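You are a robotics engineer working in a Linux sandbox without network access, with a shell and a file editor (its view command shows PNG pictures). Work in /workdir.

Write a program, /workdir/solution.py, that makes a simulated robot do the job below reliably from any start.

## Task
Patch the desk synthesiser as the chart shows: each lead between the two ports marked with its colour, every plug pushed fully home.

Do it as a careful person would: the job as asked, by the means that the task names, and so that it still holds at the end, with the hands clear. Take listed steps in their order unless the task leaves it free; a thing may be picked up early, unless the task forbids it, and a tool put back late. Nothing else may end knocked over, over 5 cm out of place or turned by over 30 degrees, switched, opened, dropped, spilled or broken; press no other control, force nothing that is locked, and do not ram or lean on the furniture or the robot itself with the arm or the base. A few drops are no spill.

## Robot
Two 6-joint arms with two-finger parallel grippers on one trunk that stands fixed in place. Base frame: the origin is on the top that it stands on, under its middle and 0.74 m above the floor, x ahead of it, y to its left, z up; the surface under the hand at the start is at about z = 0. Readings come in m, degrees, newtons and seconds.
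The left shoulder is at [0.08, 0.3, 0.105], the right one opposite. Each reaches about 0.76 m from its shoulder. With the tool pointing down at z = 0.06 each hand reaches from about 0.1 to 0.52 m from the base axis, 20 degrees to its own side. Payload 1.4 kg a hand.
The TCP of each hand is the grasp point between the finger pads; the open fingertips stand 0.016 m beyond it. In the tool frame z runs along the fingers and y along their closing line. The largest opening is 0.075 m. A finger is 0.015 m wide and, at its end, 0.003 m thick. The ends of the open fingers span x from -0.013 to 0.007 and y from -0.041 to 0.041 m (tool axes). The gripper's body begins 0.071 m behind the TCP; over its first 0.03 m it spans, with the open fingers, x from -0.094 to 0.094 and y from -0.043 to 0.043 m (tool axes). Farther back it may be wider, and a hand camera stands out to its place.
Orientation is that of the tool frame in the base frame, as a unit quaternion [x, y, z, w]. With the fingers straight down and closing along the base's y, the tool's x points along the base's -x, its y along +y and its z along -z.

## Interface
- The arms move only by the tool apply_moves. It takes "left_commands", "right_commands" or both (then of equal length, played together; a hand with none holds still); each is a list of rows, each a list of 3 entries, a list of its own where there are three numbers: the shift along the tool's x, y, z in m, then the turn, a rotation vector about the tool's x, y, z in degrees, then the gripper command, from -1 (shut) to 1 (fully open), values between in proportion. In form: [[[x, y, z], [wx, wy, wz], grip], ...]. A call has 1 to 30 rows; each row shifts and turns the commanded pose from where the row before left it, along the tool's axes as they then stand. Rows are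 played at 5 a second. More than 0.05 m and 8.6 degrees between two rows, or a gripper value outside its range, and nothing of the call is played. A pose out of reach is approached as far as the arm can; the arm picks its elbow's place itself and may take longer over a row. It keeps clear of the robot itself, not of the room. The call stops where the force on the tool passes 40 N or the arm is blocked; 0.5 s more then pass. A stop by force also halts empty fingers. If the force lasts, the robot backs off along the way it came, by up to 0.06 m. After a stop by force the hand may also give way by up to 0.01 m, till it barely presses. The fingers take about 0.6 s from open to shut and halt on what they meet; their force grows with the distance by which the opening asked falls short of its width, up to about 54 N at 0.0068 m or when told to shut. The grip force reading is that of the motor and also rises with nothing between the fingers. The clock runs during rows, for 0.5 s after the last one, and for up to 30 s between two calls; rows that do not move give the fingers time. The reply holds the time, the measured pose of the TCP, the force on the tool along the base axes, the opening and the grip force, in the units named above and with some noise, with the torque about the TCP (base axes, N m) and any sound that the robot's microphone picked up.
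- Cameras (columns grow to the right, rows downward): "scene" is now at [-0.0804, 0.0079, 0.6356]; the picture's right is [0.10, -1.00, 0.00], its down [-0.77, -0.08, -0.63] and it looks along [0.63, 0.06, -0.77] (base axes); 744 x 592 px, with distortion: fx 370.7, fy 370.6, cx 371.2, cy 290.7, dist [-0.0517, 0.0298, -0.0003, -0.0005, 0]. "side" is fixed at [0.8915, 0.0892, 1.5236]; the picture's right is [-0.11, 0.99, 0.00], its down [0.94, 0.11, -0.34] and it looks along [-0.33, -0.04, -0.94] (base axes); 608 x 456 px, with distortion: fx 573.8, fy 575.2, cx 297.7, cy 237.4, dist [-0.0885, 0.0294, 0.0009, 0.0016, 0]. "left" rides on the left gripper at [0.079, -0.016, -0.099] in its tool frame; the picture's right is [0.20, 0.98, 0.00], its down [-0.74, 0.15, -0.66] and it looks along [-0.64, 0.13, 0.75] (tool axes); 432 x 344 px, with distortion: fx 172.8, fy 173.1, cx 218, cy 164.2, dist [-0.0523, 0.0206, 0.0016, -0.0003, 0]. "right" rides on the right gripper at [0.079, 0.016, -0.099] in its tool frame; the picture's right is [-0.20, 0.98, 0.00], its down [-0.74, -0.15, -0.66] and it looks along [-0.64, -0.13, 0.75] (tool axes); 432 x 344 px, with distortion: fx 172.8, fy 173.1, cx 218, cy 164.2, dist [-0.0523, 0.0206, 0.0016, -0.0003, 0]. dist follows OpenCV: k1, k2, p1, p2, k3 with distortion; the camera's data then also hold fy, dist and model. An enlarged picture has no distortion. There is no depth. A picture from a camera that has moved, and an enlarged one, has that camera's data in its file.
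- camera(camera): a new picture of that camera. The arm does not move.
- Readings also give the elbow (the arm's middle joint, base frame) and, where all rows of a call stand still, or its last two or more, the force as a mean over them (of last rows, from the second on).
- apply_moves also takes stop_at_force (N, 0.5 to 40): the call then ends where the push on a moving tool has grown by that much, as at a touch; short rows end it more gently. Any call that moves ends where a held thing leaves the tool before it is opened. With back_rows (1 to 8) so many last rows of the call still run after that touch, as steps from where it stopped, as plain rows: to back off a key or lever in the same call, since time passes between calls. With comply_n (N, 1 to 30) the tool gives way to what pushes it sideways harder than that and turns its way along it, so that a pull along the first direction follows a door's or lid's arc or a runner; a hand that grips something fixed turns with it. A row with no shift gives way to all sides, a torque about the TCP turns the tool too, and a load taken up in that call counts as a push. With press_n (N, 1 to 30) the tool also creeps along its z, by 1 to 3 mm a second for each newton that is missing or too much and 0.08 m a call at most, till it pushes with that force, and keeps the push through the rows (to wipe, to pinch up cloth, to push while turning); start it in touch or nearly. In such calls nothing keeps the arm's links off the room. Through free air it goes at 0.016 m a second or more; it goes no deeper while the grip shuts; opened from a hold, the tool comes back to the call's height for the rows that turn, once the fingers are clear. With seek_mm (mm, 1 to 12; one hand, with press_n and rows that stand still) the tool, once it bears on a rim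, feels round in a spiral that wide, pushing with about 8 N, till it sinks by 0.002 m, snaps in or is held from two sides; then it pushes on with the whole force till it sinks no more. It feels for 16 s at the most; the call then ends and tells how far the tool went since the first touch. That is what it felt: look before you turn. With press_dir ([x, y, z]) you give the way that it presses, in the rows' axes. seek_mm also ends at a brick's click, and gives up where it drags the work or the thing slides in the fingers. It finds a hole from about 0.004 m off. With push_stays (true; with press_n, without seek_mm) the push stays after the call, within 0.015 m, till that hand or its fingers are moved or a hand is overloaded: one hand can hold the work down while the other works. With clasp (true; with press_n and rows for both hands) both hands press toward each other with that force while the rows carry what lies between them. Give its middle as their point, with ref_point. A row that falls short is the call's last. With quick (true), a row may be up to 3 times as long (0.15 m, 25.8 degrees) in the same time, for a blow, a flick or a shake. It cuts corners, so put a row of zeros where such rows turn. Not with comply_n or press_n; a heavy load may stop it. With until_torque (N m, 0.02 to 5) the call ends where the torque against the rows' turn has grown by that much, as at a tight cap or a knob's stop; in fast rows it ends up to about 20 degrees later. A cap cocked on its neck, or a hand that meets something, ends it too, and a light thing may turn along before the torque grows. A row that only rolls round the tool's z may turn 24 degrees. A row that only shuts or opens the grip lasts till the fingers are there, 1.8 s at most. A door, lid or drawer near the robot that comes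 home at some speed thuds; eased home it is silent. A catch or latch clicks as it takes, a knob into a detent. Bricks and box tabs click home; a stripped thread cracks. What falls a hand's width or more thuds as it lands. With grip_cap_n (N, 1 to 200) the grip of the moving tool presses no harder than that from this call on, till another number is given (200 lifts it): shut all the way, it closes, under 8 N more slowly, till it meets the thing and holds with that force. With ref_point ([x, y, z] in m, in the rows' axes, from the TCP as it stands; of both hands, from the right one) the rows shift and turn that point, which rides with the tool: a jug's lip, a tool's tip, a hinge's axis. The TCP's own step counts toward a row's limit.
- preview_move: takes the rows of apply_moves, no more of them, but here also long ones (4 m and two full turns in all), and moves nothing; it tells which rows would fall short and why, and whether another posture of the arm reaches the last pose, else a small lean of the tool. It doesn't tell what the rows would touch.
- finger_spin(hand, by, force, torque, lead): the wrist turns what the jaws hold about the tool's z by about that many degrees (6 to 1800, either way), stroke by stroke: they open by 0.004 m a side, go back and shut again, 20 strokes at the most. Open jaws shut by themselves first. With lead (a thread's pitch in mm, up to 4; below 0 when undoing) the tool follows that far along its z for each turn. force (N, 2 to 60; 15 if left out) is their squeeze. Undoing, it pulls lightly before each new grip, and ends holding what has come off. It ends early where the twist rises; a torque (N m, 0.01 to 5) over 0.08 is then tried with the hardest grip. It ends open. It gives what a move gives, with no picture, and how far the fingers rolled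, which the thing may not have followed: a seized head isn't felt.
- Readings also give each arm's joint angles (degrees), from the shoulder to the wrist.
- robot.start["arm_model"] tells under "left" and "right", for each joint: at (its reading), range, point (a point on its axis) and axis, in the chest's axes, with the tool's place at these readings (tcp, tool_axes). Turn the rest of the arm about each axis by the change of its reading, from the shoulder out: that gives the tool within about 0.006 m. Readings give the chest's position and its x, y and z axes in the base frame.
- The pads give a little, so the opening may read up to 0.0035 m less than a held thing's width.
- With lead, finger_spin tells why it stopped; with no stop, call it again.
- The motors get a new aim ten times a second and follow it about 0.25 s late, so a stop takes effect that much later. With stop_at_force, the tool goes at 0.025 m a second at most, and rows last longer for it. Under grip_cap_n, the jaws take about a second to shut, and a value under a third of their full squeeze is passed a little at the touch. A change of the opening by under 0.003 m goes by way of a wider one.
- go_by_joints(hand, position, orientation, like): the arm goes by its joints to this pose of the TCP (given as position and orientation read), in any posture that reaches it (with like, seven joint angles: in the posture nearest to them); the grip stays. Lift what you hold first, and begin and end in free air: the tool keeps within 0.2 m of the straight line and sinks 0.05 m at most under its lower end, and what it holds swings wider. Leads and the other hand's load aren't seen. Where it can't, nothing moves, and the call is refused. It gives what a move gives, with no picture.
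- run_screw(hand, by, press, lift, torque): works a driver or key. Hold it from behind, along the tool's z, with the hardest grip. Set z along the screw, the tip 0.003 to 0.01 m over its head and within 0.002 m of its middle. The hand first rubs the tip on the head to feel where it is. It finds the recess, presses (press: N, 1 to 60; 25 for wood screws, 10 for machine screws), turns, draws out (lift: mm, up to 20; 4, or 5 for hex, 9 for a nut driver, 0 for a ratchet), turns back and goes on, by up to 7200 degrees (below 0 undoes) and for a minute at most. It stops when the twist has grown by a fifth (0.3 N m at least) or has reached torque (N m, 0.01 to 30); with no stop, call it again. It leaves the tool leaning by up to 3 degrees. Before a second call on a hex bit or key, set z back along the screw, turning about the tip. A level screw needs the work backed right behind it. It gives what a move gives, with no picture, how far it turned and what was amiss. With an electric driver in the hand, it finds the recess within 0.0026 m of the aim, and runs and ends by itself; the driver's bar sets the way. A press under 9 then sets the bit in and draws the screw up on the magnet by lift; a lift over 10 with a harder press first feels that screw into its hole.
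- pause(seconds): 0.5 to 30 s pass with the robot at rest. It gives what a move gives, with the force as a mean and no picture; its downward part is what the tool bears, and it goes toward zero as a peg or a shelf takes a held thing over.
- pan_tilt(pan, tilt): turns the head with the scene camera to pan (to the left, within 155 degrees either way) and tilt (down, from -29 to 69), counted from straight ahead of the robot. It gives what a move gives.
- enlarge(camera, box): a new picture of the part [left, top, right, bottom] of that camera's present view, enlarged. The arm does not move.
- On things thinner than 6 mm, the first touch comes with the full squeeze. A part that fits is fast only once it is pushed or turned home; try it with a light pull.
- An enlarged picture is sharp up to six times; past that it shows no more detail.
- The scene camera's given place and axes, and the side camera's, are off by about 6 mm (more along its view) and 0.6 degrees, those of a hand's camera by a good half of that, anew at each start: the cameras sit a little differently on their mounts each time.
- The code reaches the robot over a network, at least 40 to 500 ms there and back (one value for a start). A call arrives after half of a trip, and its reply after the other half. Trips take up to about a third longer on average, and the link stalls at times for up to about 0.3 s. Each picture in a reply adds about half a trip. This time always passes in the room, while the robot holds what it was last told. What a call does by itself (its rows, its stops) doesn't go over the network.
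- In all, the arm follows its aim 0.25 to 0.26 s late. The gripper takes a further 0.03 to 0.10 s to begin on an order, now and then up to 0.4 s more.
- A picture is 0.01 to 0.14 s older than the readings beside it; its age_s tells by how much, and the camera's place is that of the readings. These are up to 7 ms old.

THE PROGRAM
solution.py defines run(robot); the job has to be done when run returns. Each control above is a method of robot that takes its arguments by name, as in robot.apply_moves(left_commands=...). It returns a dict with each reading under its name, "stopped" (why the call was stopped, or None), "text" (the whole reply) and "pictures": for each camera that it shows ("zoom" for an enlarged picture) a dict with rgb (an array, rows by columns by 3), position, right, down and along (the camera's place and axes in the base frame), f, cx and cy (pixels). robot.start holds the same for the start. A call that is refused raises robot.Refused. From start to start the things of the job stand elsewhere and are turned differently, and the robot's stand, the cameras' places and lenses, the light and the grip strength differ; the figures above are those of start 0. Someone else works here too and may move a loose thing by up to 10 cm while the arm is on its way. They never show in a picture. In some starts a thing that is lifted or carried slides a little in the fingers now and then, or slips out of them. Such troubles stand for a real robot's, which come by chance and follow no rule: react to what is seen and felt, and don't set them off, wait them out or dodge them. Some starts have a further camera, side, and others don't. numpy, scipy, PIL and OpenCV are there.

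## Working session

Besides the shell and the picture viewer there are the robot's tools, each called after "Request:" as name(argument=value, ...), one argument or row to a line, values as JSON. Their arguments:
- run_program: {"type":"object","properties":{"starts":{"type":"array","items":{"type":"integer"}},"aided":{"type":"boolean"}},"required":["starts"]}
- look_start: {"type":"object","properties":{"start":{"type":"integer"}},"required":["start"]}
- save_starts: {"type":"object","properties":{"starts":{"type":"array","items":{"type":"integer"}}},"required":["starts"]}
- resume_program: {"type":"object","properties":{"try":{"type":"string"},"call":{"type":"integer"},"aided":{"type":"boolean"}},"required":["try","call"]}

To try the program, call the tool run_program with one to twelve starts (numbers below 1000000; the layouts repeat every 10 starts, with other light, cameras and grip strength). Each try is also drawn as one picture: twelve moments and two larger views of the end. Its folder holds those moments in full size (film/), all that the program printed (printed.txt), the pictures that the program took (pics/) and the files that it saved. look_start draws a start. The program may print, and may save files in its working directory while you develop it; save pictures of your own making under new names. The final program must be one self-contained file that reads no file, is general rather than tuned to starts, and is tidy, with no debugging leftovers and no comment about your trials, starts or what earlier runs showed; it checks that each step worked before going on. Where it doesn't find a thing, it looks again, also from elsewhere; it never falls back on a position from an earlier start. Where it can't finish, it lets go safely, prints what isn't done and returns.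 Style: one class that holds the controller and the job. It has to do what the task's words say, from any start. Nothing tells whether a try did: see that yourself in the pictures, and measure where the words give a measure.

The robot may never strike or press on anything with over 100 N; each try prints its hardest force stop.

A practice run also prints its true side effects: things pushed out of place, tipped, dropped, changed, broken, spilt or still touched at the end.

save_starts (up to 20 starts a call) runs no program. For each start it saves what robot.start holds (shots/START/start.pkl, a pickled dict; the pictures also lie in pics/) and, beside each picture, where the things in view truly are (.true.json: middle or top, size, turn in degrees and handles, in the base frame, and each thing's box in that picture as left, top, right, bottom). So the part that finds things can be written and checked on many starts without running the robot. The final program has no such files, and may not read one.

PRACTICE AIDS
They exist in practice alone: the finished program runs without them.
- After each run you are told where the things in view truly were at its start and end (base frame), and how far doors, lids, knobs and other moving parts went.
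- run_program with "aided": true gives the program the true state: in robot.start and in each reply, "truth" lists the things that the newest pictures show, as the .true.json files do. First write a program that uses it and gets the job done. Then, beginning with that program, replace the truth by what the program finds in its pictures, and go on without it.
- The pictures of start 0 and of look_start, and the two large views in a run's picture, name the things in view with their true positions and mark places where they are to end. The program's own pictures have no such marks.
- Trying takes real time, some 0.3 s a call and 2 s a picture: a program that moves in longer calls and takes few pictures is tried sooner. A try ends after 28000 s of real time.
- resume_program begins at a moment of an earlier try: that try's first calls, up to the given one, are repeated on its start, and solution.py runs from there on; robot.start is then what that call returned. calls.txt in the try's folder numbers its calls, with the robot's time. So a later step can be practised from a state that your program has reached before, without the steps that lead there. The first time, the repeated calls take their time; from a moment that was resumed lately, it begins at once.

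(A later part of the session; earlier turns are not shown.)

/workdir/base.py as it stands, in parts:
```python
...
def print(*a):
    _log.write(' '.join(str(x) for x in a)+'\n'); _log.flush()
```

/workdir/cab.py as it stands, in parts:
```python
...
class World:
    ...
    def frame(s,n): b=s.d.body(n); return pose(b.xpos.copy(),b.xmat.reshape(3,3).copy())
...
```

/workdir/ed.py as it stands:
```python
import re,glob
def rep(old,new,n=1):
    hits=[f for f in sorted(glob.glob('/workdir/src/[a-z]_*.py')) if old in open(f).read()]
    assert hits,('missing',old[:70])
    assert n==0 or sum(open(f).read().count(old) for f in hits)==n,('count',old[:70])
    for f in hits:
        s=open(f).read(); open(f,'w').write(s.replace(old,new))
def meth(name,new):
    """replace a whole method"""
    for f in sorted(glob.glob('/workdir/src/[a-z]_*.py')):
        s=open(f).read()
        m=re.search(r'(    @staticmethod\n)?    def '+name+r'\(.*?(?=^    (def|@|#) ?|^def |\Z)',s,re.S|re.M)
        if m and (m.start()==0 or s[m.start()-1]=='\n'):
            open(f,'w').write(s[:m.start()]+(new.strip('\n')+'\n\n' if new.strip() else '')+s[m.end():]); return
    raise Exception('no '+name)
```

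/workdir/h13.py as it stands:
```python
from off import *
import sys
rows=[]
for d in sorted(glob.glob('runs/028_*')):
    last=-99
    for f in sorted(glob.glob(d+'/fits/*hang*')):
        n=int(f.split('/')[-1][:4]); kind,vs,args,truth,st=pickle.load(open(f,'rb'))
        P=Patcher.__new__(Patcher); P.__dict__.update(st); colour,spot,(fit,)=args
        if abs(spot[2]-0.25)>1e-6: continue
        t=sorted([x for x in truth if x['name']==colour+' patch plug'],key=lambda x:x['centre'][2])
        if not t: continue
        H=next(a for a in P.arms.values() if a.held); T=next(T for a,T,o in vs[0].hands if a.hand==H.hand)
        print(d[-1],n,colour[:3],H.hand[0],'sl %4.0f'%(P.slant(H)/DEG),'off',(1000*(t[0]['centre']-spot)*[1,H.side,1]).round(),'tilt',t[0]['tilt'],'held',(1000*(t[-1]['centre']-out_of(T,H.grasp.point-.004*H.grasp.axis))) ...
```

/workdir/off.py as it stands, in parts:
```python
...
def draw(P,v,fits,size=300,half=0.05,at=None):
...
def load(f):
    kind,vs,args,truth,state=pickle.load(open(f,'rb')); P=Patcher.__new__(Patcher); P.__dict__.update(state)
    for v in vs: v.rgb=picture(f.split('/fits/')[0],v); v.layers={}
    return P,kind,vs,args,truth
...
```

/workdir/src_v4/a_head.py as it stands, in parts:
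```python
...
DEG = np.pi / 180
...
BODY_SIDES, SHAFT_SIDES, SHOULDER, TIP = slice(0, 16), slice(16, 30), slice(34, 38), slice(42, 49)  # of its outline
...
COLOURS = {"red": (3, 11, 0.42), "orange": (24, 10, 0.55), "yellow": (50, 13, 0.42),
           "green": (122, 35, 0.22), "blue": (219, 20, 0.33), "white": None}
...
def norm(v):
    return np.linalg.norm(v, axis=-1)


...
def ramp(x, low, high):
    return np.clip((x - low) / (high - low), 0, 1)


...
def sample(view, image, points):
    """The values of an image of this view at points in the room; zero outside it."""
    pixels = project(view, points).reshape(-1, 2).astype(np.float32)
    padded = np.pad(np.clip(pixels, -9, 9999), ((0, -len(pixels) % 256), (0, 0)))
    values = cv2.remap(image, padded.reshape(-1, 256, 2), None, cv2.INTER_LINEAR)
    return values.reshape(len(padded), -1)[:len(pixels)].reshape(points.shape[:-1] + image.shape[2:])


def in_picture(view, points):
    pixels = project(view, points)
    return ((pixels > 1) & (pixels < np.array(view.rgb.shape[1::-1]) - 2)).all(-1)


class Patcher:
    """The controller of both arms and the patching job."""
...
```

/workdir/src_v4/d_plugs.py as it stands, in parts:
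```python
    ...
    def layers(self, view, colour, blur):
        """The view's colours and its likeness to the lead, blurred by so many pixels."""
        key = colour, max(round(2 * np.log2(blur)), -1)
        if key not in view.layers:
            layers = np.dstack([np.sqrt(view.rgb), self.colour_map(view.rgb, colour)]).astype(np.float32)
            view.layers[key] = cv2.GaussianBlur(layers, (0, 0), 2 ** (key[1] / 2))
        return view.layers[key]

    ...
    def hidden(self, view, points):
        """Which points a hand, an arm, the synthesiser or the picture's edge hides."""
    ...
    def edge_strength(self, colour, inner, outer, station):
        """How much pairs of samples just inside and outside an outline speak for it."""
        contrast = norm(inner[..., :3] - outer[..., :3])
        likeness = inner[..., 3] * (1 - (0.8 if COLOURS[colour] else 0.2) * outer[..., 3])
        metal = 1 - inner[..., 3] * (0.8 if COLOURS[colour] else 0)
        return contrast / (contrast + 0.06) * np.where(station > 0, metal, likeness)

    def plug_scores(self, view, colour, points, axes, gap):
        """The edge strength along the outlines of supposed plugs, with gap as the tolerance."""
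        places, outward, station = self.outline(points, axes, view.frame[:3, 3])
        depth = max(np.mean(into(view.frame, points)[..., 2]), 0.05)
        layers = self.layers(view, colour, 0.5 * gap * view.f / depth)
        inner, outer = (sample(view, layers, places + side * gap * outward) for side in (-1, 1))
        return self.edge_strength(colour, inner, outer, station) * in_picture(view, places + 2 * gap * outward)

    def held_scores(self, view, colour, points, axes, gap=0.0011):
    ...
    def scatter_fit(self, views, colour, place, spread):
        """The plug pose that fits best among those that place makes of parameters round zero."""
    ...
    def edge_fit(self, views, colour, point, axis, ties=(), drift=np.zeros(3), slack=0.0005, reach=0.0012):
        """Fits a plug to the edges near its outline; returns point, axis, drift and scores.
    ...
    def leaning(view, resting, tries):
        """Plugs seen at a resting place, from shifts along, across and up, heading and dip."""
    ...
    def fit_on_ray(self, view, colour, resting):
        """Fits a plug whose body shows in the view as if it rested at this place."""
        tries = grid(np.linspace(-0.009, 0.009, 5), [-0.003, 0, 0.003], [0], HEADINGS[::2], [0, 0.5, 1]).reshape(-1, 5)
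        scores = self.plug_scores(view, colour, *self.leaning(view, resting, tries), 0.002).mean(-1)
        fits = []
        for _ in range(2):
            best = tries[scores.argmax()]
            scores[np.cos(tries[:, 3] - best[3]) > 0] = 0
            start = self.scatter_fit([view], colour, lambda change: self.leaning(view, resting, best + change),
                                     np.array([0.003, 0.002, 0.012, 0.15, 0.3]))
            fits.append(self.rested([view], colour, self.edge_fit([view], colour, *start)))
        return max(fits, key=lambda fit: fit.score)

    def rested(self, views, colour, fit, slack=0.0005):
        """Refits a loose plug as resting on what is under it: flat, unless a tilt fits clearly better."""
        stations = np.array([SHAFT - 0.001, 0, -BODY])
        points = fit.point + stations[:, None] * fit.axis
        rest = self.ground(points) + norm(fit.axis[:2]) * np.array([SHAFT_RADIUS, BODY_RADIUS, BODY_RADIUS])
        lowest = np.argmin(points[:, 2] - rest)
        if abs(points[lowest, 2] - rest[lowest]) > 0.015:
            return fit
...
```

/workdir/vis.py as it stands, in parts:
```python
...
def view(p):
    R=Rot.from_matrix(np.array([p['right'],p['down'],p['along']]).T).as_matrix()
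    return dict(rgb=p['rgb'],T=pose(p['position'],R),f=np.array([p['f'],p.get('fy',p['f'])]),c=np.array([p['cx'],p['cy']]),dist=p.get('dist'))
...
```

View /workdir/tmp/o.png

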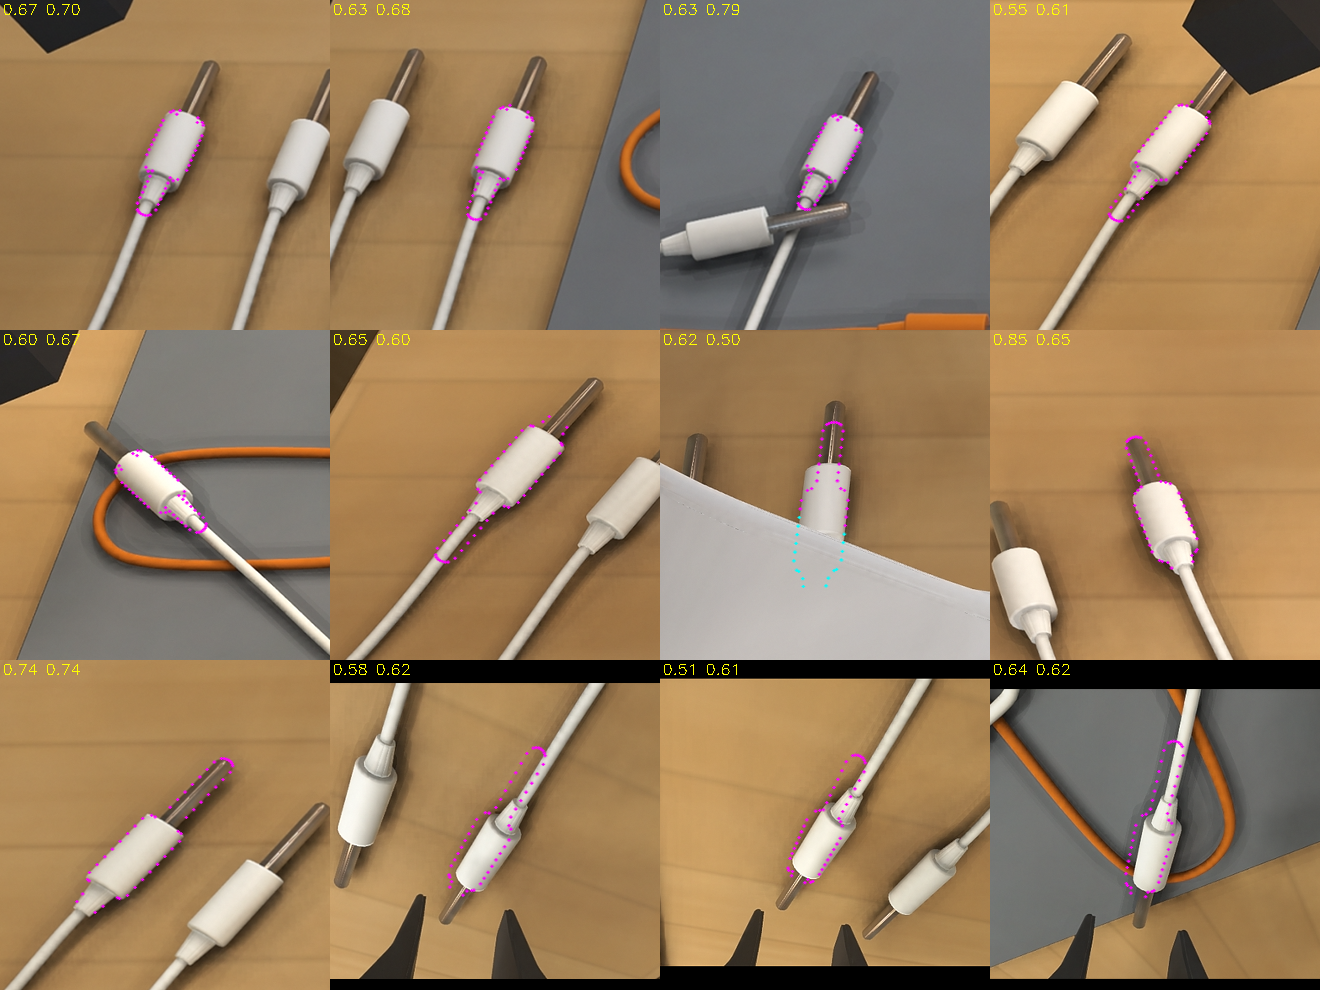

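```bash
cd /workdir; cat > p1.py <<'E'
from ed import *
rep('''            fits.append(self.rested([view], colour, self.edge_fit([view], colour, *start)))
        return max(fits, key=lambda fit: fit.score)
''','''            fits.append(self.rested([view], colour, self.edge_fit([view], colour, *start)))
        return max(fits, key=lambda fit: fit.score + self.right_way(view, colour, fit))

    def right_way(self, view, colour, fit):
        """How much more the fitted shaft than the fitted tail differs in colour from the body."""
        points = fit.point + np.array([-0.014, 0.008, 0.014, 0.02, -0.033, -0.036, -0.039])[:, None] * fit.axis
        colours = sample(view, self.layers(view, colour, 0.001 * view.f / norm(fit.point - view.frame[:3, 3])), points)[:, :3]
        unlike = np.where(self.hidden(view, points), 0.5, ramp(norm(colours - colours[0]), 0.1, 0.3))
        return 0.2 * (unlike[1:4].mean() - unlike[4:].mean())
''')
E
python3 p1.py; cat > h14.py <<'E'
from off import *
import sys
ims=[]
rw=Patcher.right_way
out=[]
def g(s,v,c,f):
    r=rw(s,v,c,f); out.append('h%4.0f t%3.0f %.2f %+.2f'%(np.arctan2(f.axis[1],f.axis[0])/DEG,np.arccos(-f.axis[2])/DEG,f.score,r)); return r
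Patcher.right_way=g
for f in sorted(glob.glob('runs/028_*/fits/*_ray_*')):
    kind,vs,args,truth,st=pickle.load(open(f,'rb'))
    if args[-1][0].score<0.42: continue
    if args[0]!='white' and hash(f)%4: continue
    P,kind,vs,args,truth=load(f); out.clear()
    fit=P.fit_on_ray(vs[0],args[0],args[1])
    flip=fit.axis@args[-1][0].axis<0.8
    print(f.split('start')[1][:11],args[0][:3],' | '.join(out),'FLIP'*int(flip))
    if flip or fit.score<.62: ims.append(draw(P,vs[0],[fit],300,0.06))
ims+= [0*ims[0]]*(-len(ims)%5)
cv2.imwrite('tmp/o.png',np.vstack([np.hstack(ims[i:i+5]) for i in range(0,len(ims),5)]))
E
python3 h14.py
```

```text
0/fits/0207 whi h  43 t 64 0.57 -0.00 | h-145 t 90 0.71 -0.14 
0/fits/0208 whi h-144 t 90 0.71 -0.13 | h-144 t 90 0.68 -0.14 
0/fits/0406 gre h -21 t 90 0.58 +0.01 | h 159 t 90 0.40 +0.06 
0/fits/1011 ora h -89 t 90 0.72 +0.20 | h 101 t 90 0.33 +0.11 
0/fits/1012 ora h -91 t 90 0.69 +0.20 | h 100 t 90 0.33 +0.11 
1/fits/0047 blu h -89 t 90 0.65 +0.18 | h 102 t 90 0.29 +0.06 
1/fits/0217 whi h 104 t 58 0.58 -0.12 | h -27 t 90 0.72 +0.17 
1/fits/0218 whi h -16 t 80 0.72 +0.18 | h 106 t 57 0.54 -0.11 
1/fits/0765 red h  38 t 90 0.68 +0.15 | h-142 t 90 0.47 -0.10 
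2/fits/0049 blu h -59 t 62 0.62 +0.20 | h  94 t 82 0.31 +0.06 
2/fits/0241 whi h -16 t 90 0.79 +0.17 | h 166 t 90 0.65 -0.14 
2/fits/0242 whi h -16 t 90 0.78 +0.18 | h 164 t 90 0.63 -0.20 
2/fits/0626 red h  45 t 56 0.63 +0.20 | h -86 t 75 0.36 +0.13 
2/fits/0627 red h  89 t 90 0.65 +0.20 | h -87 t 75 0.36 +0.13 
2/fits/0803 yel h  90 t 90 0.69 +0.20 | h-100 t 90 0.33 +0.09 
3/fits/0222 whi h  22 t 90 0.49 +0.07 | h-127 t129 0.47 +0.00 
3/fits/0489 gre h  33 t 90 0.70 +0.08 | h-158 t 90 0.32 +0.10 
3/fits/0858 yel h  90 t 90 0.67 +0.20 | h -91 t 90 0.44 -0.20 
4/fits/0230 whi h -19 t 90 0.77 +0.19 | h 163 t 90 0.62 -0.19 
4/fits/0231 whi h -18 t 90 0.77 +0.19 | h 161 t 90 0.63 -0.20 
4/fits/0624 whi h -25 t 39 0.62 -0.13 | h 100 t 90 0.81 +0.18 
4/fits/0625 whi h -50 t 90 0.67 -0.18 | h 127 t 90 0.76 +0.20 
5/fits/0046 blu h -67 t 68 0.58 +0.20 | h  90 t 79 0.29 +0.03 
5/fits/0223 whi h  79 t 35 0.60 -0.01 | h 177 t 90 0.62 -0.15 FLIP
5/fits/0224 whi h  87 t 32 0.61 -0.05 | h-174 t106 0.65 -0.09 
5/fits/0275 whi h  61 t 29 0.62 -0.02 | h 176 t109 0.69 +0.00 
5/fits/0276 whi h -44 t 64 0.60 +0.19 | h  75 t 62 0.52 -0.19 FLIP
5/fits/0798 yel h  90 t 90 0.64 +0.20 | h-102 t 90 0.33 +0.07 
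5/fits/0799 yel h  90 t 90 0.64 +0.20 | h-103 t 90 0.32 +0.06 
6/fits/0234 whi h 100 t 51 0.55 +0.03 | h -23 t 90 0.74 +0.17 
6/fits/0235 whi h 160 t 90 0.62 -0.15 | h -23 t 90 0.74 +0.18 
7/fits/0047 blu h -96 t 97 0.65 +0.19 | h 101 t 90 0.28 +0.05 
7/fits/0218 whi h   1 t 75 0.69 +0.14 | h-175 t109 0.62 -0.06 FLIP
7/fits/0219 whi h -14 t 90 0.70 +0.16 | h-174 t108 0.62 -0.07 
7/fits/0267 whi h  36 t 57 0.52 +0.00 | h-133 t101 0.63 -0.07 
7/fits/0268 whi h-176 t101 0.68 -0.13 | h  -1 t 90 0.69 +0.18 
7/fits/0319 whi h  69 t 61 0.59 -0.01 | h -79 t 90 0.70 +0.20 
7/fits/0320 whi h  50 t 25 0.57 -0.01 | h-152 t111 0.57 -0.03 FLIP
8/fits/0226 whi h -18 t 90 0.75 +0.19 | h 162 t 90 0.61 -0.20 
8/fits/0227 whi h  21 t 60 0.57 -0.04 | h 165 t 90 0.63 -0.13 FLIP
8/fits/0447 whi h-110 t 90 0.69 +0.19 | h  68 t 90 0.66 -0.16 
8/fits/0448 whi h -48 t 81 0.74 +0.20 | h 134 t100 0.70 -0.13 
9/fits/0237 whi h -17 t 90 0.73 +0.18 | h 166 t 90 0.62 -0.13 
9/fits/0238 whi h -17 t 90 0.73 +0.20 | h 166 t 90 0.61 -0.19 
9/fits/0456 gre h  20 t 90 0.59 +0.08 | h-171 t 90 0.32 +0.10 
9/fits/0742 red h  91 t 90 0.68 +0.19 | h-101 t 90 0.32 +0.08 
9/fits/0866 yel h  91 t 90 0.63 +0.20 | h -99 t 90 0.30 +0.11 FLIP
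9/fits/1087 ora h -95 t 98 0.68 +0.20 | h 103 t 90 0.30 +0.10 
```

View /workdir/tmp/o.png

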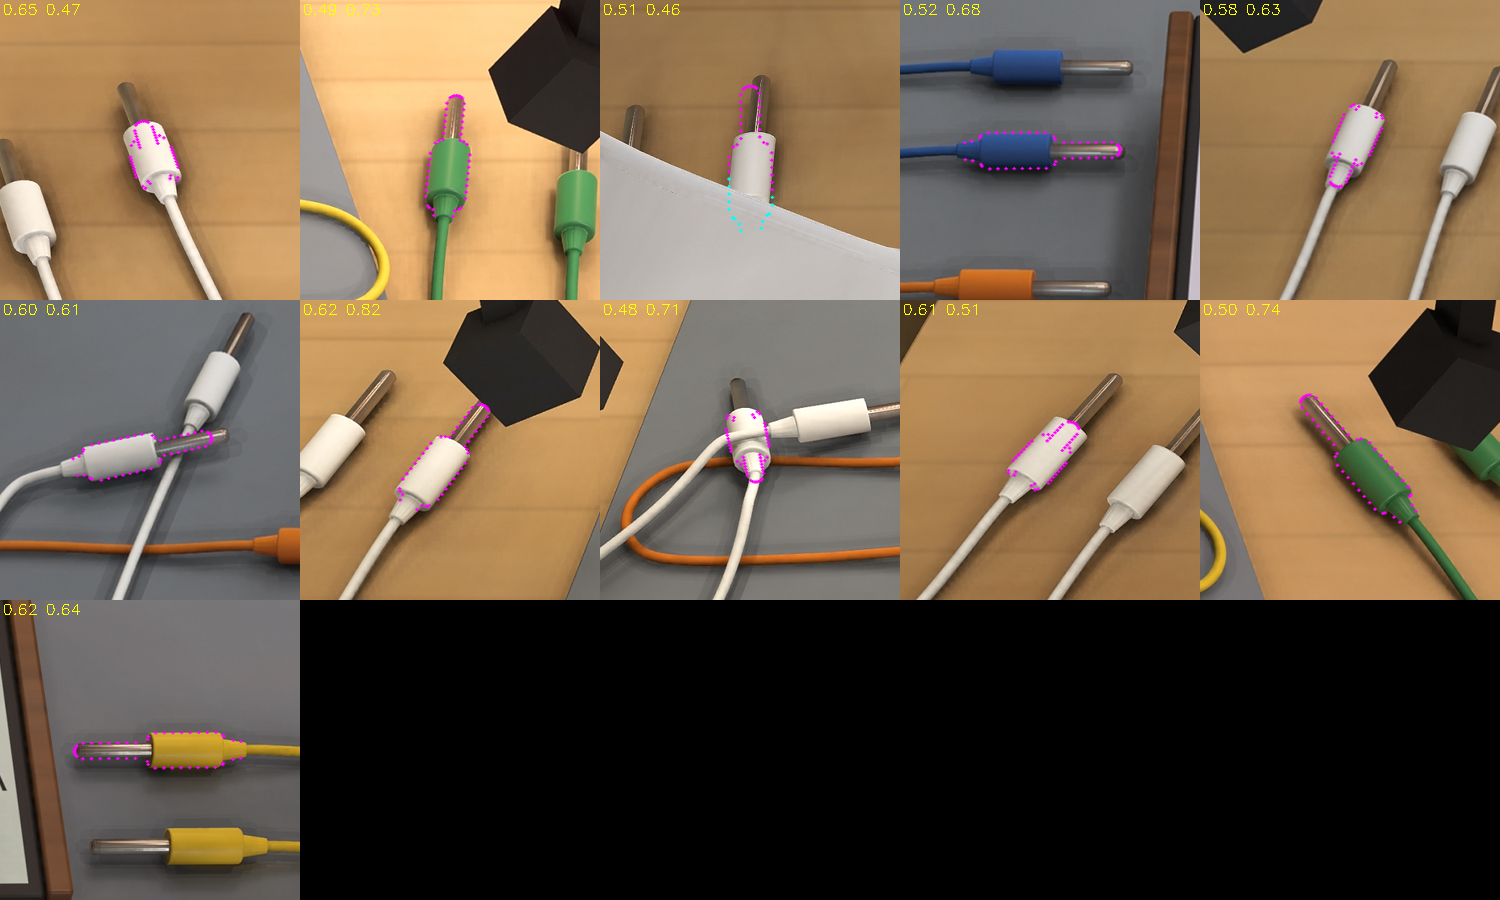

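```bash
cd /workdir; cp src_v4/d_plugs.py src/; cat > p1.py <<'E'
from ed import *
rep('''        return self.edge_strength(colour, inner, outer, station) * in_picture(view, places + 2 * gap * outward)
''','''        scores = self.edge_strength(colour, inner, outer, station) * in_picture(view, places + 2 * gap * outward)
        if not COLOURS[colour]:  # only by being darker than the body does a shaft differ from a white cable
            middles = points[..., None, :] + station[:, None] * axes[..., None, :]
            light = sample(view, self.layers(view, colour, 0.001 * view.f / depth), middles)[..., :3].min(-1)
            darker = ramp(light[..., BODY_SIDES].max(-1, keepdims=True) - light, 0.05, 0.17)
            scores *= np.where(station > 0, 0.2 + 0.8 * darker, 1)
        return scores
''')
E
python3 p1.py; cat > h14.py <<'E'
from off import *
import sys
ims=[]
rw=Patcher.rested
out=[]
def g(s,*a):
    f=rw(s,*a); out.append('h%4.0f t%3.0f %.2f'%(np.arctan2(f.axis[1],f.axis[0])/DEG,np.arccos(-f.axis[2])/DEG,f.score)); return f
Patcher.rested=g
for f in sorted(glob.glob('runs/028_*/fits/*_ray_*')):
    kind,vs,args,truth,st=pickle.load(open(f,'rb'))
    if args[0]!='white': continue
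    P,kind,vs,args,truth=load(f); out.clear()
    fit=P.fit_on_ray(vs[0],args[0],args[1])
    flip=fit.axis@args[-1][0].axis<0.8
    if flip or fit.score<.62:
        print(f.split('start')[1][:11],'%.2f'%args[-1][0].score,' | '.join(out),'FLIP'*int(flip)); ims.append(draw(P,vs[0],[fit],240,0.06))
ims+= [0*ims[0]]*(-len(ims)%6)
cv2.imwrite('tmp/o.png',np.vstack([np.hstack(ims[i:i+6]) for i in range(0,len(ims),6)]))
E
python3 h14.py
```

```text
0/fits/0208 0.71 h-144 t 90 0.35 | h-144 t 90 0.36 
3/fits/0223 0.35 h -81 t 90 0.35 | h  81 t 90 0.33 
3/fits/0224 0.41 h -95 t 89 0.31 | h  70 t 65 0.26 
3/fits/0225 0.40 h -76 t 56 0.31 | h  85 t 90 0.23 FLIP
3/fits/0226 0.35 h -94 t 90 0.32 | h 100 t 90 0.26 
5/fits/0223 0.68 h 177 t 90 0.39 | h 177 t 90 0.50 
5/fits/0224 0.65 h  -5 t 90 0.68 | h-175 t105 0.43 FLIP
5/fits/0275 0.69 h -14 t 90 0.61 | h 169 t 95 0.57 FLIP
5/fits/0276 0.61 h -44 t 64 0.58 | h  83 t 55 0.38 FLIP
7/fits/0218 0.57 h   1 t 75 0.69 | h-174 t110 0.49 FLIP
7/fits/0267 0.63 h  49 t 90 0.68 | h-132 t 85 0.56 FLIP
7/fits/0320 0.57 h  56 t 34 0.56 | h -22 t 26 0.48 FLIP
8/fits/0227 0.63 h -18 t 90 0.78 | h 165 t 90 0.52 FLIP
```

View /workdir/tmp/o.png

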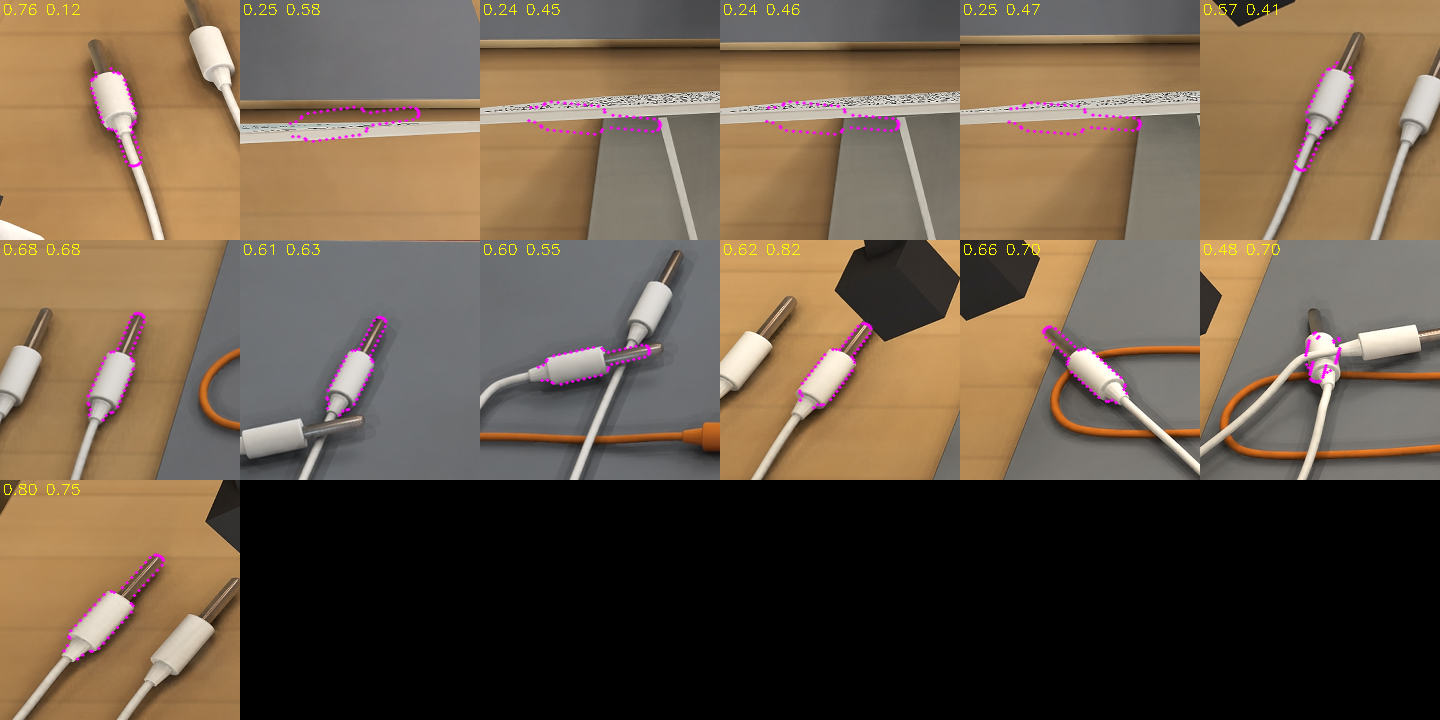

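```bash
cd /workdir; cat > p1.py <<'E'
from ed import *
rep('''        scores = self.plug_scores(view, colour, *self.leaning(view, resting, tries), 0.002).mean(-1)
        fits = []
        for _ in range(2):
            best = tries[scores.argmax()]
            scores[np.cos(tries[:, 3] - best[3]) > 0] = 0
            start = self.scatter_fit([view], colour, lambda change: self.leaning(view, resting, best + change),
                                     np.array([0.003, 0.002, 0.012, 0.15, 0.3]))
''','''        scores = self.plug_scores(view, colour, *self.leaning(view, resting, tries), 0.002).mean(-1)
        flat, fits = tries[:, 4] == 0, []
        ahead = np.cos(tries[:, 3] - tries[np.argmax(scores * flat), 3]) > 0
        for group, dip in ((flat & ahead, 0.1), (flat & ~ahead, 0.1), (~flat, 0.3)):
            best = tries[np.argmax(scores * group)]
            start = self.scatter_fit([view], colour, lambda change: self.leaning(view, resting, best + change),
                                     np.array([0.003, 0.002, 0.012, 0.15, dip]))
''')
E
python3 p1.py; python3 h14.py
```

```text
0/fits/0208 0.71 h-144 t 90 0.35 | h  36 t 90 0.74 | h-144 t 90 0.36 FLIP
3/fits/0223 0.35 h -82 t 90 0.35 | h  81 t 90 0.34 | h -56 t 54 0.34 
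3/fits/0224 0.41 h -99 t 94 0.30 | h  84 t 90 0.21 | h -95 t 90 0.31 
3/fits/0225 0.40 h -95 t 90 0.32 | h  84 t 90 0.23 | h -75 t 55 0.32 FLIP
3/fits/0226 0.35 h -94 t 90 0.32 | h 100 t 90 0.26 | h -94 t 90 0.31 
5/fits/0223 0.68 h  -5 t 90 0.68 | h-171 t108 0.50 | h 177 t 90 0.38 FLIP
5/fits/0224 0.65 h  -5 t 90 0.68 | h-177 t100 0.44 | h  -5 t 90 0.68 FLIP
5/fits/0275 0.69 h -14 t 90 0.61 | h 173 t101 0.57 | h 167 t 90 0.50 FLIP
5/fits/0276 0.61 h -74 t 90 0.57 | h 150 t115 0.42 | h -44 t 64 0.58 FLIP
7/fits/0218 0.57 h   1 t 75 0.69 | h-177 t107 0.47 | h   1 t 75 0.69 FLIP
7/fits/0267 0.63 h  49 t 90 0.68 | h-132 t 85 0.56 | h  38 t 27 0.45 FLIP
7/fits/0320 0.57 h-122 t100 0.52 | h  25 t 80 0.64 | h  56 t 34 0.56 FLIP
8/fits/0227 0.63 h -18 t 90 0.78 | h 165 t 90 0.51 | h -18 t 90 0.78 FLIP
```

```bash
cd /workdir; cat show.py | head -30; grep -h hanging runs/028_start0/log.txt | sed -e 's/  */ /g' | cut -c1-190 | head -14; S=280 python3 show.py 6 028_start0:58-100
```

```text
"""show.py cols run:from-to[:step] ..."""
from off import *
import sys
ims=[]; size=int(os.environ.get('S',250))
for a in sys.argv[2:]:
  run,rng,*st=a.split(':'); lo,hi=map(int,rng.split('-'))
  for f in [f for f in sorted(glob.glob(f'runs/{run}/fits/*')) if lo<=int(f.split('/')[-1][:4])<=hi][::int(st[0]) if st else 1]:
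    P,kind,vs,args,truth=load(f)
    for fit in args[-1]:
        for v in vs:
            g=SimpleNamespace(**fit.__dict__); g.point=g.point+getattr(g,'drift',0)*(v.camera in HANDS)
            im=draw(P,v,[g],size=size); cv2.putText(im,run.split('start')[1]+':'+f.split('/')[-1][:4],(2,size-5),0,.5,(0,255,255)); ims.append(im)
tools.mont(ims,'tmp/o.png',int(sys.argv[1]))
 hanging [64, 65] c [ 0.3974 -0.0189 0.2497] ax [ 0.04 -0.04 -1. ] tilt 3 dr [1.7 0.5 1.8] sc 0.40 0.75 [([0.393, -0.022, 0.25], 3)] off [-5. 33. 4.]
 hanging [67, 68] c [ 0.3978 -0.0193 0.2482] ax [ 0.03 -0.04 -1. ] tilt 3 dr [2.3 2.2 2.1] sc 0.48 0.75 [([0.391, -0.021, 0.25], 3)] off [ 1. 28. -2.]
 hanging [71, 72] c [ 0.3984 -0.019 0.2493] ax [ 0.03 -0.01 -1. ] tilt 2 dr [ 0. 0.1 -0.1] sc 0.53 0.73 [([0.394, -0.018, 0.25], 3)] off [-2. -2. -0.]
 hanging [222, 223] c [ 0.4004 -0.0008 0.2497] ax [ 0.07 0. -1. ] tilt 4 dr [ 0.2 -0.4 1.3] sc 0.79 0.75 [([0.395, -0.002, 0.251], 4)] off [-6. 49. -1.]
 hanging [225, 226] c [ 0.4008 -0.0008 0.2494] ax [ 0.07 0. -1. ] tilt 4 dr [ 0.1 -0.3 1.2] sc 0.78 0.78 [([0.395, -0.002, 0.251], 4)] off [ 1. 28. -3.]
 hanging [229, 230] c [0.4022 0.012 0.2485] ax [ 0.07 0.02 -1. ] tilt 4 dr [ 0.2 -3.7 1. ] sc 0.57 0.75 [([0.396, 0.011, 0.25], 4)] off [ 2. 11. -1.]
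 hanging [234, 235] c [0.3967 0.016 0.2505] ax [ 0.06 -0.01 -1. ] tilt 3 dr [ 0.7 -0.2 1.1] sc 0.41 0.77 [([0.392, 0.015, 0.251], 4)] off [-5. 0. 0.]
 hanging [248, 249] c [0.3753 0.0413 0.2723] ax [-0.15 -0. -0.99] tilt 9 dr [ 2.7 -0.3 3.6] sc 0.56 0.79 [([0.346, 0.039, 0.293], 5)] off [-22. 29. 27.]
 hanging [251, 252] c [0.3603 0.0488 0.2865] ax [-0.04 0.03 -1. ] tilt 3 dr [ 2.6 -0.3 2.7] sc 0.36 0.58 [([0.338, 0.045, 0.293], 7)] off [-18. 17. 18.]
 hanging [255, 256] c [0.3448 0.0561 0.294 ] ax [-0.09 0.03 -1. ] tilt 5 dr [ 3.5 -0.9 3.1] sc 0.30 0.74 [([0.341, 0.054, 0.294], 7)] off [-13. -7. 7.]
 hanging [260, 261] c [0.3421 0.0479 0.2941] ax [-0.11 0.03 -0.99] tilt 6 dr [3.1 2.5 1.6] sc 0.59 0.70 [([0.339, 0.047, 0.294], 7)] off [-0. 7. 1.]
 hanging [265, 266] c [0.341 0.0484 0.2961] ax [-0.11 0.03 -0.99] tilt 7 dr [ 2.4 -1.1 0.4] sc 0.41 0.74 [([0.339, 0.048, 0.294], 7)] off [-0. -3. 1.]
 hanging [423, 424] c [ 0.4016 -0.0093 0.2523] ax [ 0.02 0.05 -1. ] tilt 3 dr [ 1. -1.2 1.7] sc 0.55 0.75 [([0.397, -0.01, 0.253], 4)] off [-0. 41. 2.]
 hanging [426, 427] c [ 0.4017 -0.0093 0.2521] ax [ 0.02 0.05 -1. ] tilt 3 dr [ 1.6 -0.6 2.3] sc 0.62 0.75 [([0.397, -0.01, 0.253], 4)] off [ 0. 25. 2.]
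```

View /workdir/tmp/o.png

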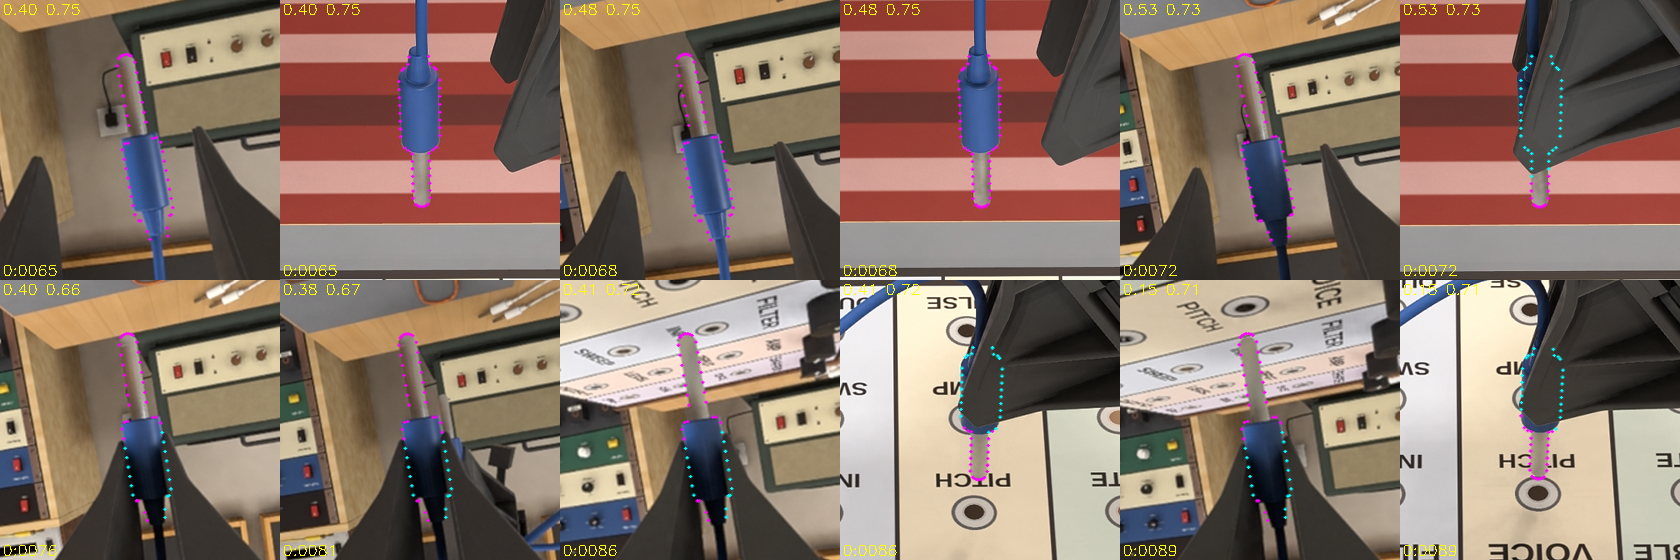

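```bash
cd /workdir; python3 lg.py 028
```

```text
start0 t 1765 r 4166 
  blue 48T 61C 81Er3 (F3 12.5 .31) 121El13 152T 167El10 
  white 208T 219C 239H 245C 275Er4 (F4 12.8 .60) 305El14 347T 362Er7 
  green 407T 420C 439H 445C 456!noshow 460C 464!noshow 469C 473!noshow 477S 491T 502C 517H 523C 553Er1 589El9 (F9 12.0 .47) 617T 632Er3 
  red 694T 710C 740El6 785Er5 
  yellow 826T 839C 874El9 921Er8 (F8 12.2 .45) 982T 
  orange 1012T 1025C 1050El12 1083Er2 RuntimeError: late
start1 t 1324 r 2953 
  blue 47T 60C 85El13 122Er3 (F3 12.8 .43) 151T 166El10 
  white 218T 232C 262Er3 (F3 12.2 .45) 328El14 (F14 9.8 .51) 364T 389T 405El7 
  green 459T 472C 487H 493C 528El9 (F9 12.0 .49) 558Er1 591T 606El3 
  red 644T 657C 661!noshow 665C 669!noshow 673C 677!noshow 681S 695T 705C 720H 726C 730!noshow 734C 739!noshow 743C 747!noshow 751S 765T 778C 785!noshow RuntimeError: enough
start2 t 1578 r 3811 
  blue 50T 64C 89El13 149Er4 (F4 12.5 .39) 190T 205Er10 
  white 242T 256C 281Er4 (F4 -0.5 .54) 323El14 366T 381Er7 (F7 5.2 .44) 421T 
  green 450T 463C 483H 489C 510El9 (F9 11.5 .53) 540Er1 575T 590Er3 
  red 627T 633!notake 647T 660C 690Er5 721El9 (F9 12.8 .68) 749T 766El6 
  yellow 803T 816C 841El9 919!noentry 926El9 (F9 2.8 .60) 981Er8 1043!noentry (F9 2.8 .60) 1050Er8 1122!noentry (F9 3.0 .62) 1127S 1135T 1153C 1157!noshow 1161C 1165!noshow 1169C 1173!noshow RuntimeError: enough
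start3 t 1589 r 3800 
  blue 48T 61C 73!missed 77C 102El13 138Er3 (F3 11.0 .44) 168T 183El10 
  white 226T 240C 284H 290C 315Er4 (F4 13.2 .48) 345El14 380T 396Er7 
  green 490T 504C 529Er1 562El9 (F9 11.0 .48) 600T 616El3 
  red 655T 668C 672!noshow 676C 716Er5 748El9 (F9 12.0 .49) 798T 816El6 
  yellow 858T 871C 906El9 939Er8 
  orange 986T 1005C 1035El12 1069Er2 all [#1114 t1600 r3835]
start4 t 1162 r 2687 
  blue 46T 62C 91El13 125Er4 (F4 11.2 .44) 165T 182Er10 
  white 231T 242C 257H 263C 284Er4 406!noentry 413Er4 533!noentry 535H 541C 552!noshow 556C 582!noshow 586C 607!noshow 611S 625T 635C 646!noshow 650C 661!noshow RuntimeError: enough
start5 t 1888 r 4210 
  blue 47T 63C 88El13 131Er6 (F6 12.0 .54) 163T <178 ['the left upper arm leant on something, up to 10 N']> 180El10 
  white 224T 239C 243!noshow 247C 251!noshow 255C 259!noshow 263S 276T 289C 309El14 345Er3 (F3 11.2 .51) 385T 400El7 
  green 443T 454C 474H 480C 506El12 (F12 11.5 .45) 564Er1 597T 613El3 
  red 648T 661C 686Er5 717El12 (F12 11.5 .64) 745T 761El6 
  yellow 799T 812C 837El9 (F9 3.3 .66) 875Er8 (F8 11.5 .51) 917T (F9 3.3 .66) 947T (F9 3.8 .64) 975T (F9 3.5 .66) 1004T (F9 3.5 .65) 1033T (F9 3.3 .66) 1061T (F9 24.8 .00) 1091T 1108C 1112!noshow 1116C 1132!noshow 1136C 1140!noshow 1144S RuntimeError: late
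start6 t 1034 r 2812 
  blue 48T 61C 86El13 120Er4 (F4 12.0 .35) 169T 183Er10 
  white 235T 249C 274Er4 (F4 12.0 .51) 318El14 361T 377Er7 
  green 417T 431C 461Er1 498El9 (F9 12.2 .38) 530T 547Er3 669!noentry <673 ['heard: pop']> (T1 13.2 .08) 676Er3 798!noentry (T1 23.2 .09) 803S 813!nopanel (T1 -2.0 .00) 822!nopanel 830!nopanel 838!nopanel 846!nopanel RuntimeError: enough
start7 t 617 r 918 
  blue 47T 60C 95Er4 (F4 11.5 .30) 134El13 169T 183Er10 
  white 219T 230C 234!noshow 238C 242!noshow 246C 250!noshow 254S 268T 281C 285!noshow 289C 293!noshow 297C 302!noshow 306S 320T 323!notake RuntimeError: enough
start8 t 921 r 1935 
  blue 48T 65C 90El13 128Er4 (F4 11.8 .39) 174T 189Er10 
  white 227T 240C 284!notstill 288C 295!noshow 299C 319H 325C 356!noshow 360C 390!noshow 394C 430!noshow 434S 448T 459C 503!notstill 508C 533!noshow RuntimeError: enough
start9 t 1731 r 4117 
  blue 53T 66C 91Er3 (F3 12.2 .35) 128El13 165T 181El10 
  white 238T 252C 282Er4 (F4 12.5 .43) 352El14 384T 400Er7 
  green 457T 470C 494H 500C 520El9 602!noentry 609El9 (F9 11.8 .52) 649Er1 686T 703Er3 
  red 742T 755C 780El6 822Er5 
  yellow 866T 879C 909El9 996Er8 (F8 10.0 .56) 1059T 
  orange 1087T 1100C 1125El12 RuntimeError: late
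```

```bash
cd /workdir; python3 h13.py | sed -e 's/  */ /g' -e 's/\. / /g' -e 's/\.\]/]/g' -e 's/held.*ax/ax/' | awk '{print}' | cut -c1-90 | grep -E "^(0|1|3|8) "
```

```text
0 65 blu l sl 53 off [ -7 -33 0] tilt 3 ax [0.93 0.3 0.22] sc 0.52 1
0 223 whi l sl -75 off [ -5 -13 1] tilt 4 ax [0.74 0.64 0.2 ] sc 0.77 1
0 249 whi r sl 59 off [-54 -28 43] tilt 5 ax [ 0.91 -0.37 0.2 ] sc 0.64 1
0 424 gre r sl -75 off [ -3 -19 3] tilt 4 ax [ 0.73 -0.66 0.19] sc 0.62 1
0 449 gre l sl 63 off [-62 -36 42] tilt 4 ax [0.89 0.4 0.2 ] sc 0.35 1
0 464 gre l sl 63 off [-69 -29 43] tilt 4 ax [0.89 0.4 0.2 ] sc 0.23 2
0 473 gre l sl 63 off [-70 -28 45] tilt 4 ax [0.89 0.4 0.2 ] sc 0.23 3
0 506 gre l sl 105 off [ -9 -14 -3] tilt 1 ax [0.38 0.91 0.13] sc 0.69 1
0 527 gre r sl 53 off [ 7 -34 5] tilt 7 ax [ 0.92 -0.34 0.2 ] sc 0.50 1
0 714 red r sl 53 off [ 6 -27 3] tilt 2 ax [ 0.92 -0.34 0.21] sc 0.44 1
0 843 yel r sl 52 off [ 20 -25 -4] tilt 6 ax [ 0.92 -0.33 0.21] sc 0.41 1
1 64 blu l sl 53 off [ 34 -22 3] tilt 3 ax [0.92 0.34 0.21] sc 0.62 1
1 236 whi l sl 50 off [ 28 -35 -3] tilt 2 ax [0.94 0.29 0.21] sc 0.74 1
1 476 gre r sl -75 off [ 25 -11 -6] tilt 3 ax [ 0.77 -0.6 0.21] sc 0.64 1
1 497 gre l sl 56 off [ 20 -40 7] tilt 12 ax [0.9 0.38 0.21] sc 0.37 1
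1 661 red r sl 50 off [67 47 3] tilt 2 ax [ 0.91 -0.36 0.21] sc 0.19 1
1 669 red r sl 50 off [91 50 2] tilt 3 ax [ 0.91 -0.36 0.21] sc 0.26 2
1 677 red r sl 50 off [86 50 3] tilt 2 ax [ 0.91 -0.36 0.21] sc 0.19 3
1 709 red r sl -75 off [ 39 -15 8] tilt 3 ax [ 0.77 -0.6 0.21] sc 0.60 1
1 730 red l sl 59 off [-38 -46 46] tilt 13 ax [0.88 0.43 0.21] sc 0.06 1
1 739 red l sl 59 off [-38 -51 47] tilt 14 ax [0.88 0.43 0.21] sc 0.23 2
1 747 red l sl 59 off [-38 -51 47] tilt 14 ax [0.88 0.43 0.21] sc 0.24 3
1 782 red l sl 55 off [ 31 -35 -5] tilt 18 ax [0.9 0.38 0.21] sc 0.42 1
3 65 blu l sl 53 off [ 12 -36 3] tilt 4 ax [0.93 0.3 0.21] sc 0.46 1
3 81 blu l sl 53 off [-10 -25 2] tilt 1 ax [0.93 0.3 0.21] sc 0.55 2
3 244 whi l sl -90 off [-2 -9 1] tilt 4 ax [0.56 0.81 0.17] sc 0.75 1
3 294 whi r sl 60 off [-72 -35 43] tilt 11 ax [ 0.9 -0.38 0.2 ] sc 0.50 1
3 508 gre r sl 50 off [ 1 -38 1] tilt 4 ax [ 0.95 -0.22 0.21] sc 0.50 1
3 672 red r sl 52 off [-62 -82 21] tilt 3 ax [ 0.94 -0.27 0.21] sc 0.11 1
3 680 red r sl 52 off [ 22 -37 9] tilt 6 ax [ 0.94 -0.26 0.21] sc 0.58 2
3 875 yel r sl 50 off [ -1 -34 11] tilt 2 ax [ 0.95 -0.22 0.21] sc 0.69 1
8 69 blu l sl 53 off [ 7 -24 5] tilt 3 ax [0.93 0.3 0.21] sc 0.57 1
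8 244 whi l sl -75 off [ 1 -9 -3] tilt 4 ax [0.75 0.64 0.19] sc 0.72 1
8 292 whi l sl -75 off [-27 -17 -2] tilt 3 ax [0.75 0.64 0.19] sc 0.38 2
8 303 whi l sl -75 off [ 0 -7 -3] tilt 4 ax [0.75 0.64 0.19] sc 0.76 3
8 329 whi r sl 57 off [-59 -36 43] tilt 5 ax [ 0.92 -0.34 0.2 ] sc 0.56 1
8 364 whi r sl 57 off [-61 -32 45] tilt 5 ax [ 0.92 -0.34 0.2 ] sc 0.63 2
8 398 whi r sl 57 off [-61 -29 47] tilt 4 ax [ 0.92 -0.34 0.2 ] sc 0.62 3
8 463 whi r sl -60 off [ -6 -15 2] tilt 24 ax [ 0.89 -0.4 0.21] sc 0.45 1
8 512 whi r sl -60 off [ 43 -3 -23] tilt 15 ax [ 0.9 -0.4 0.19] sc 0.41 2
```

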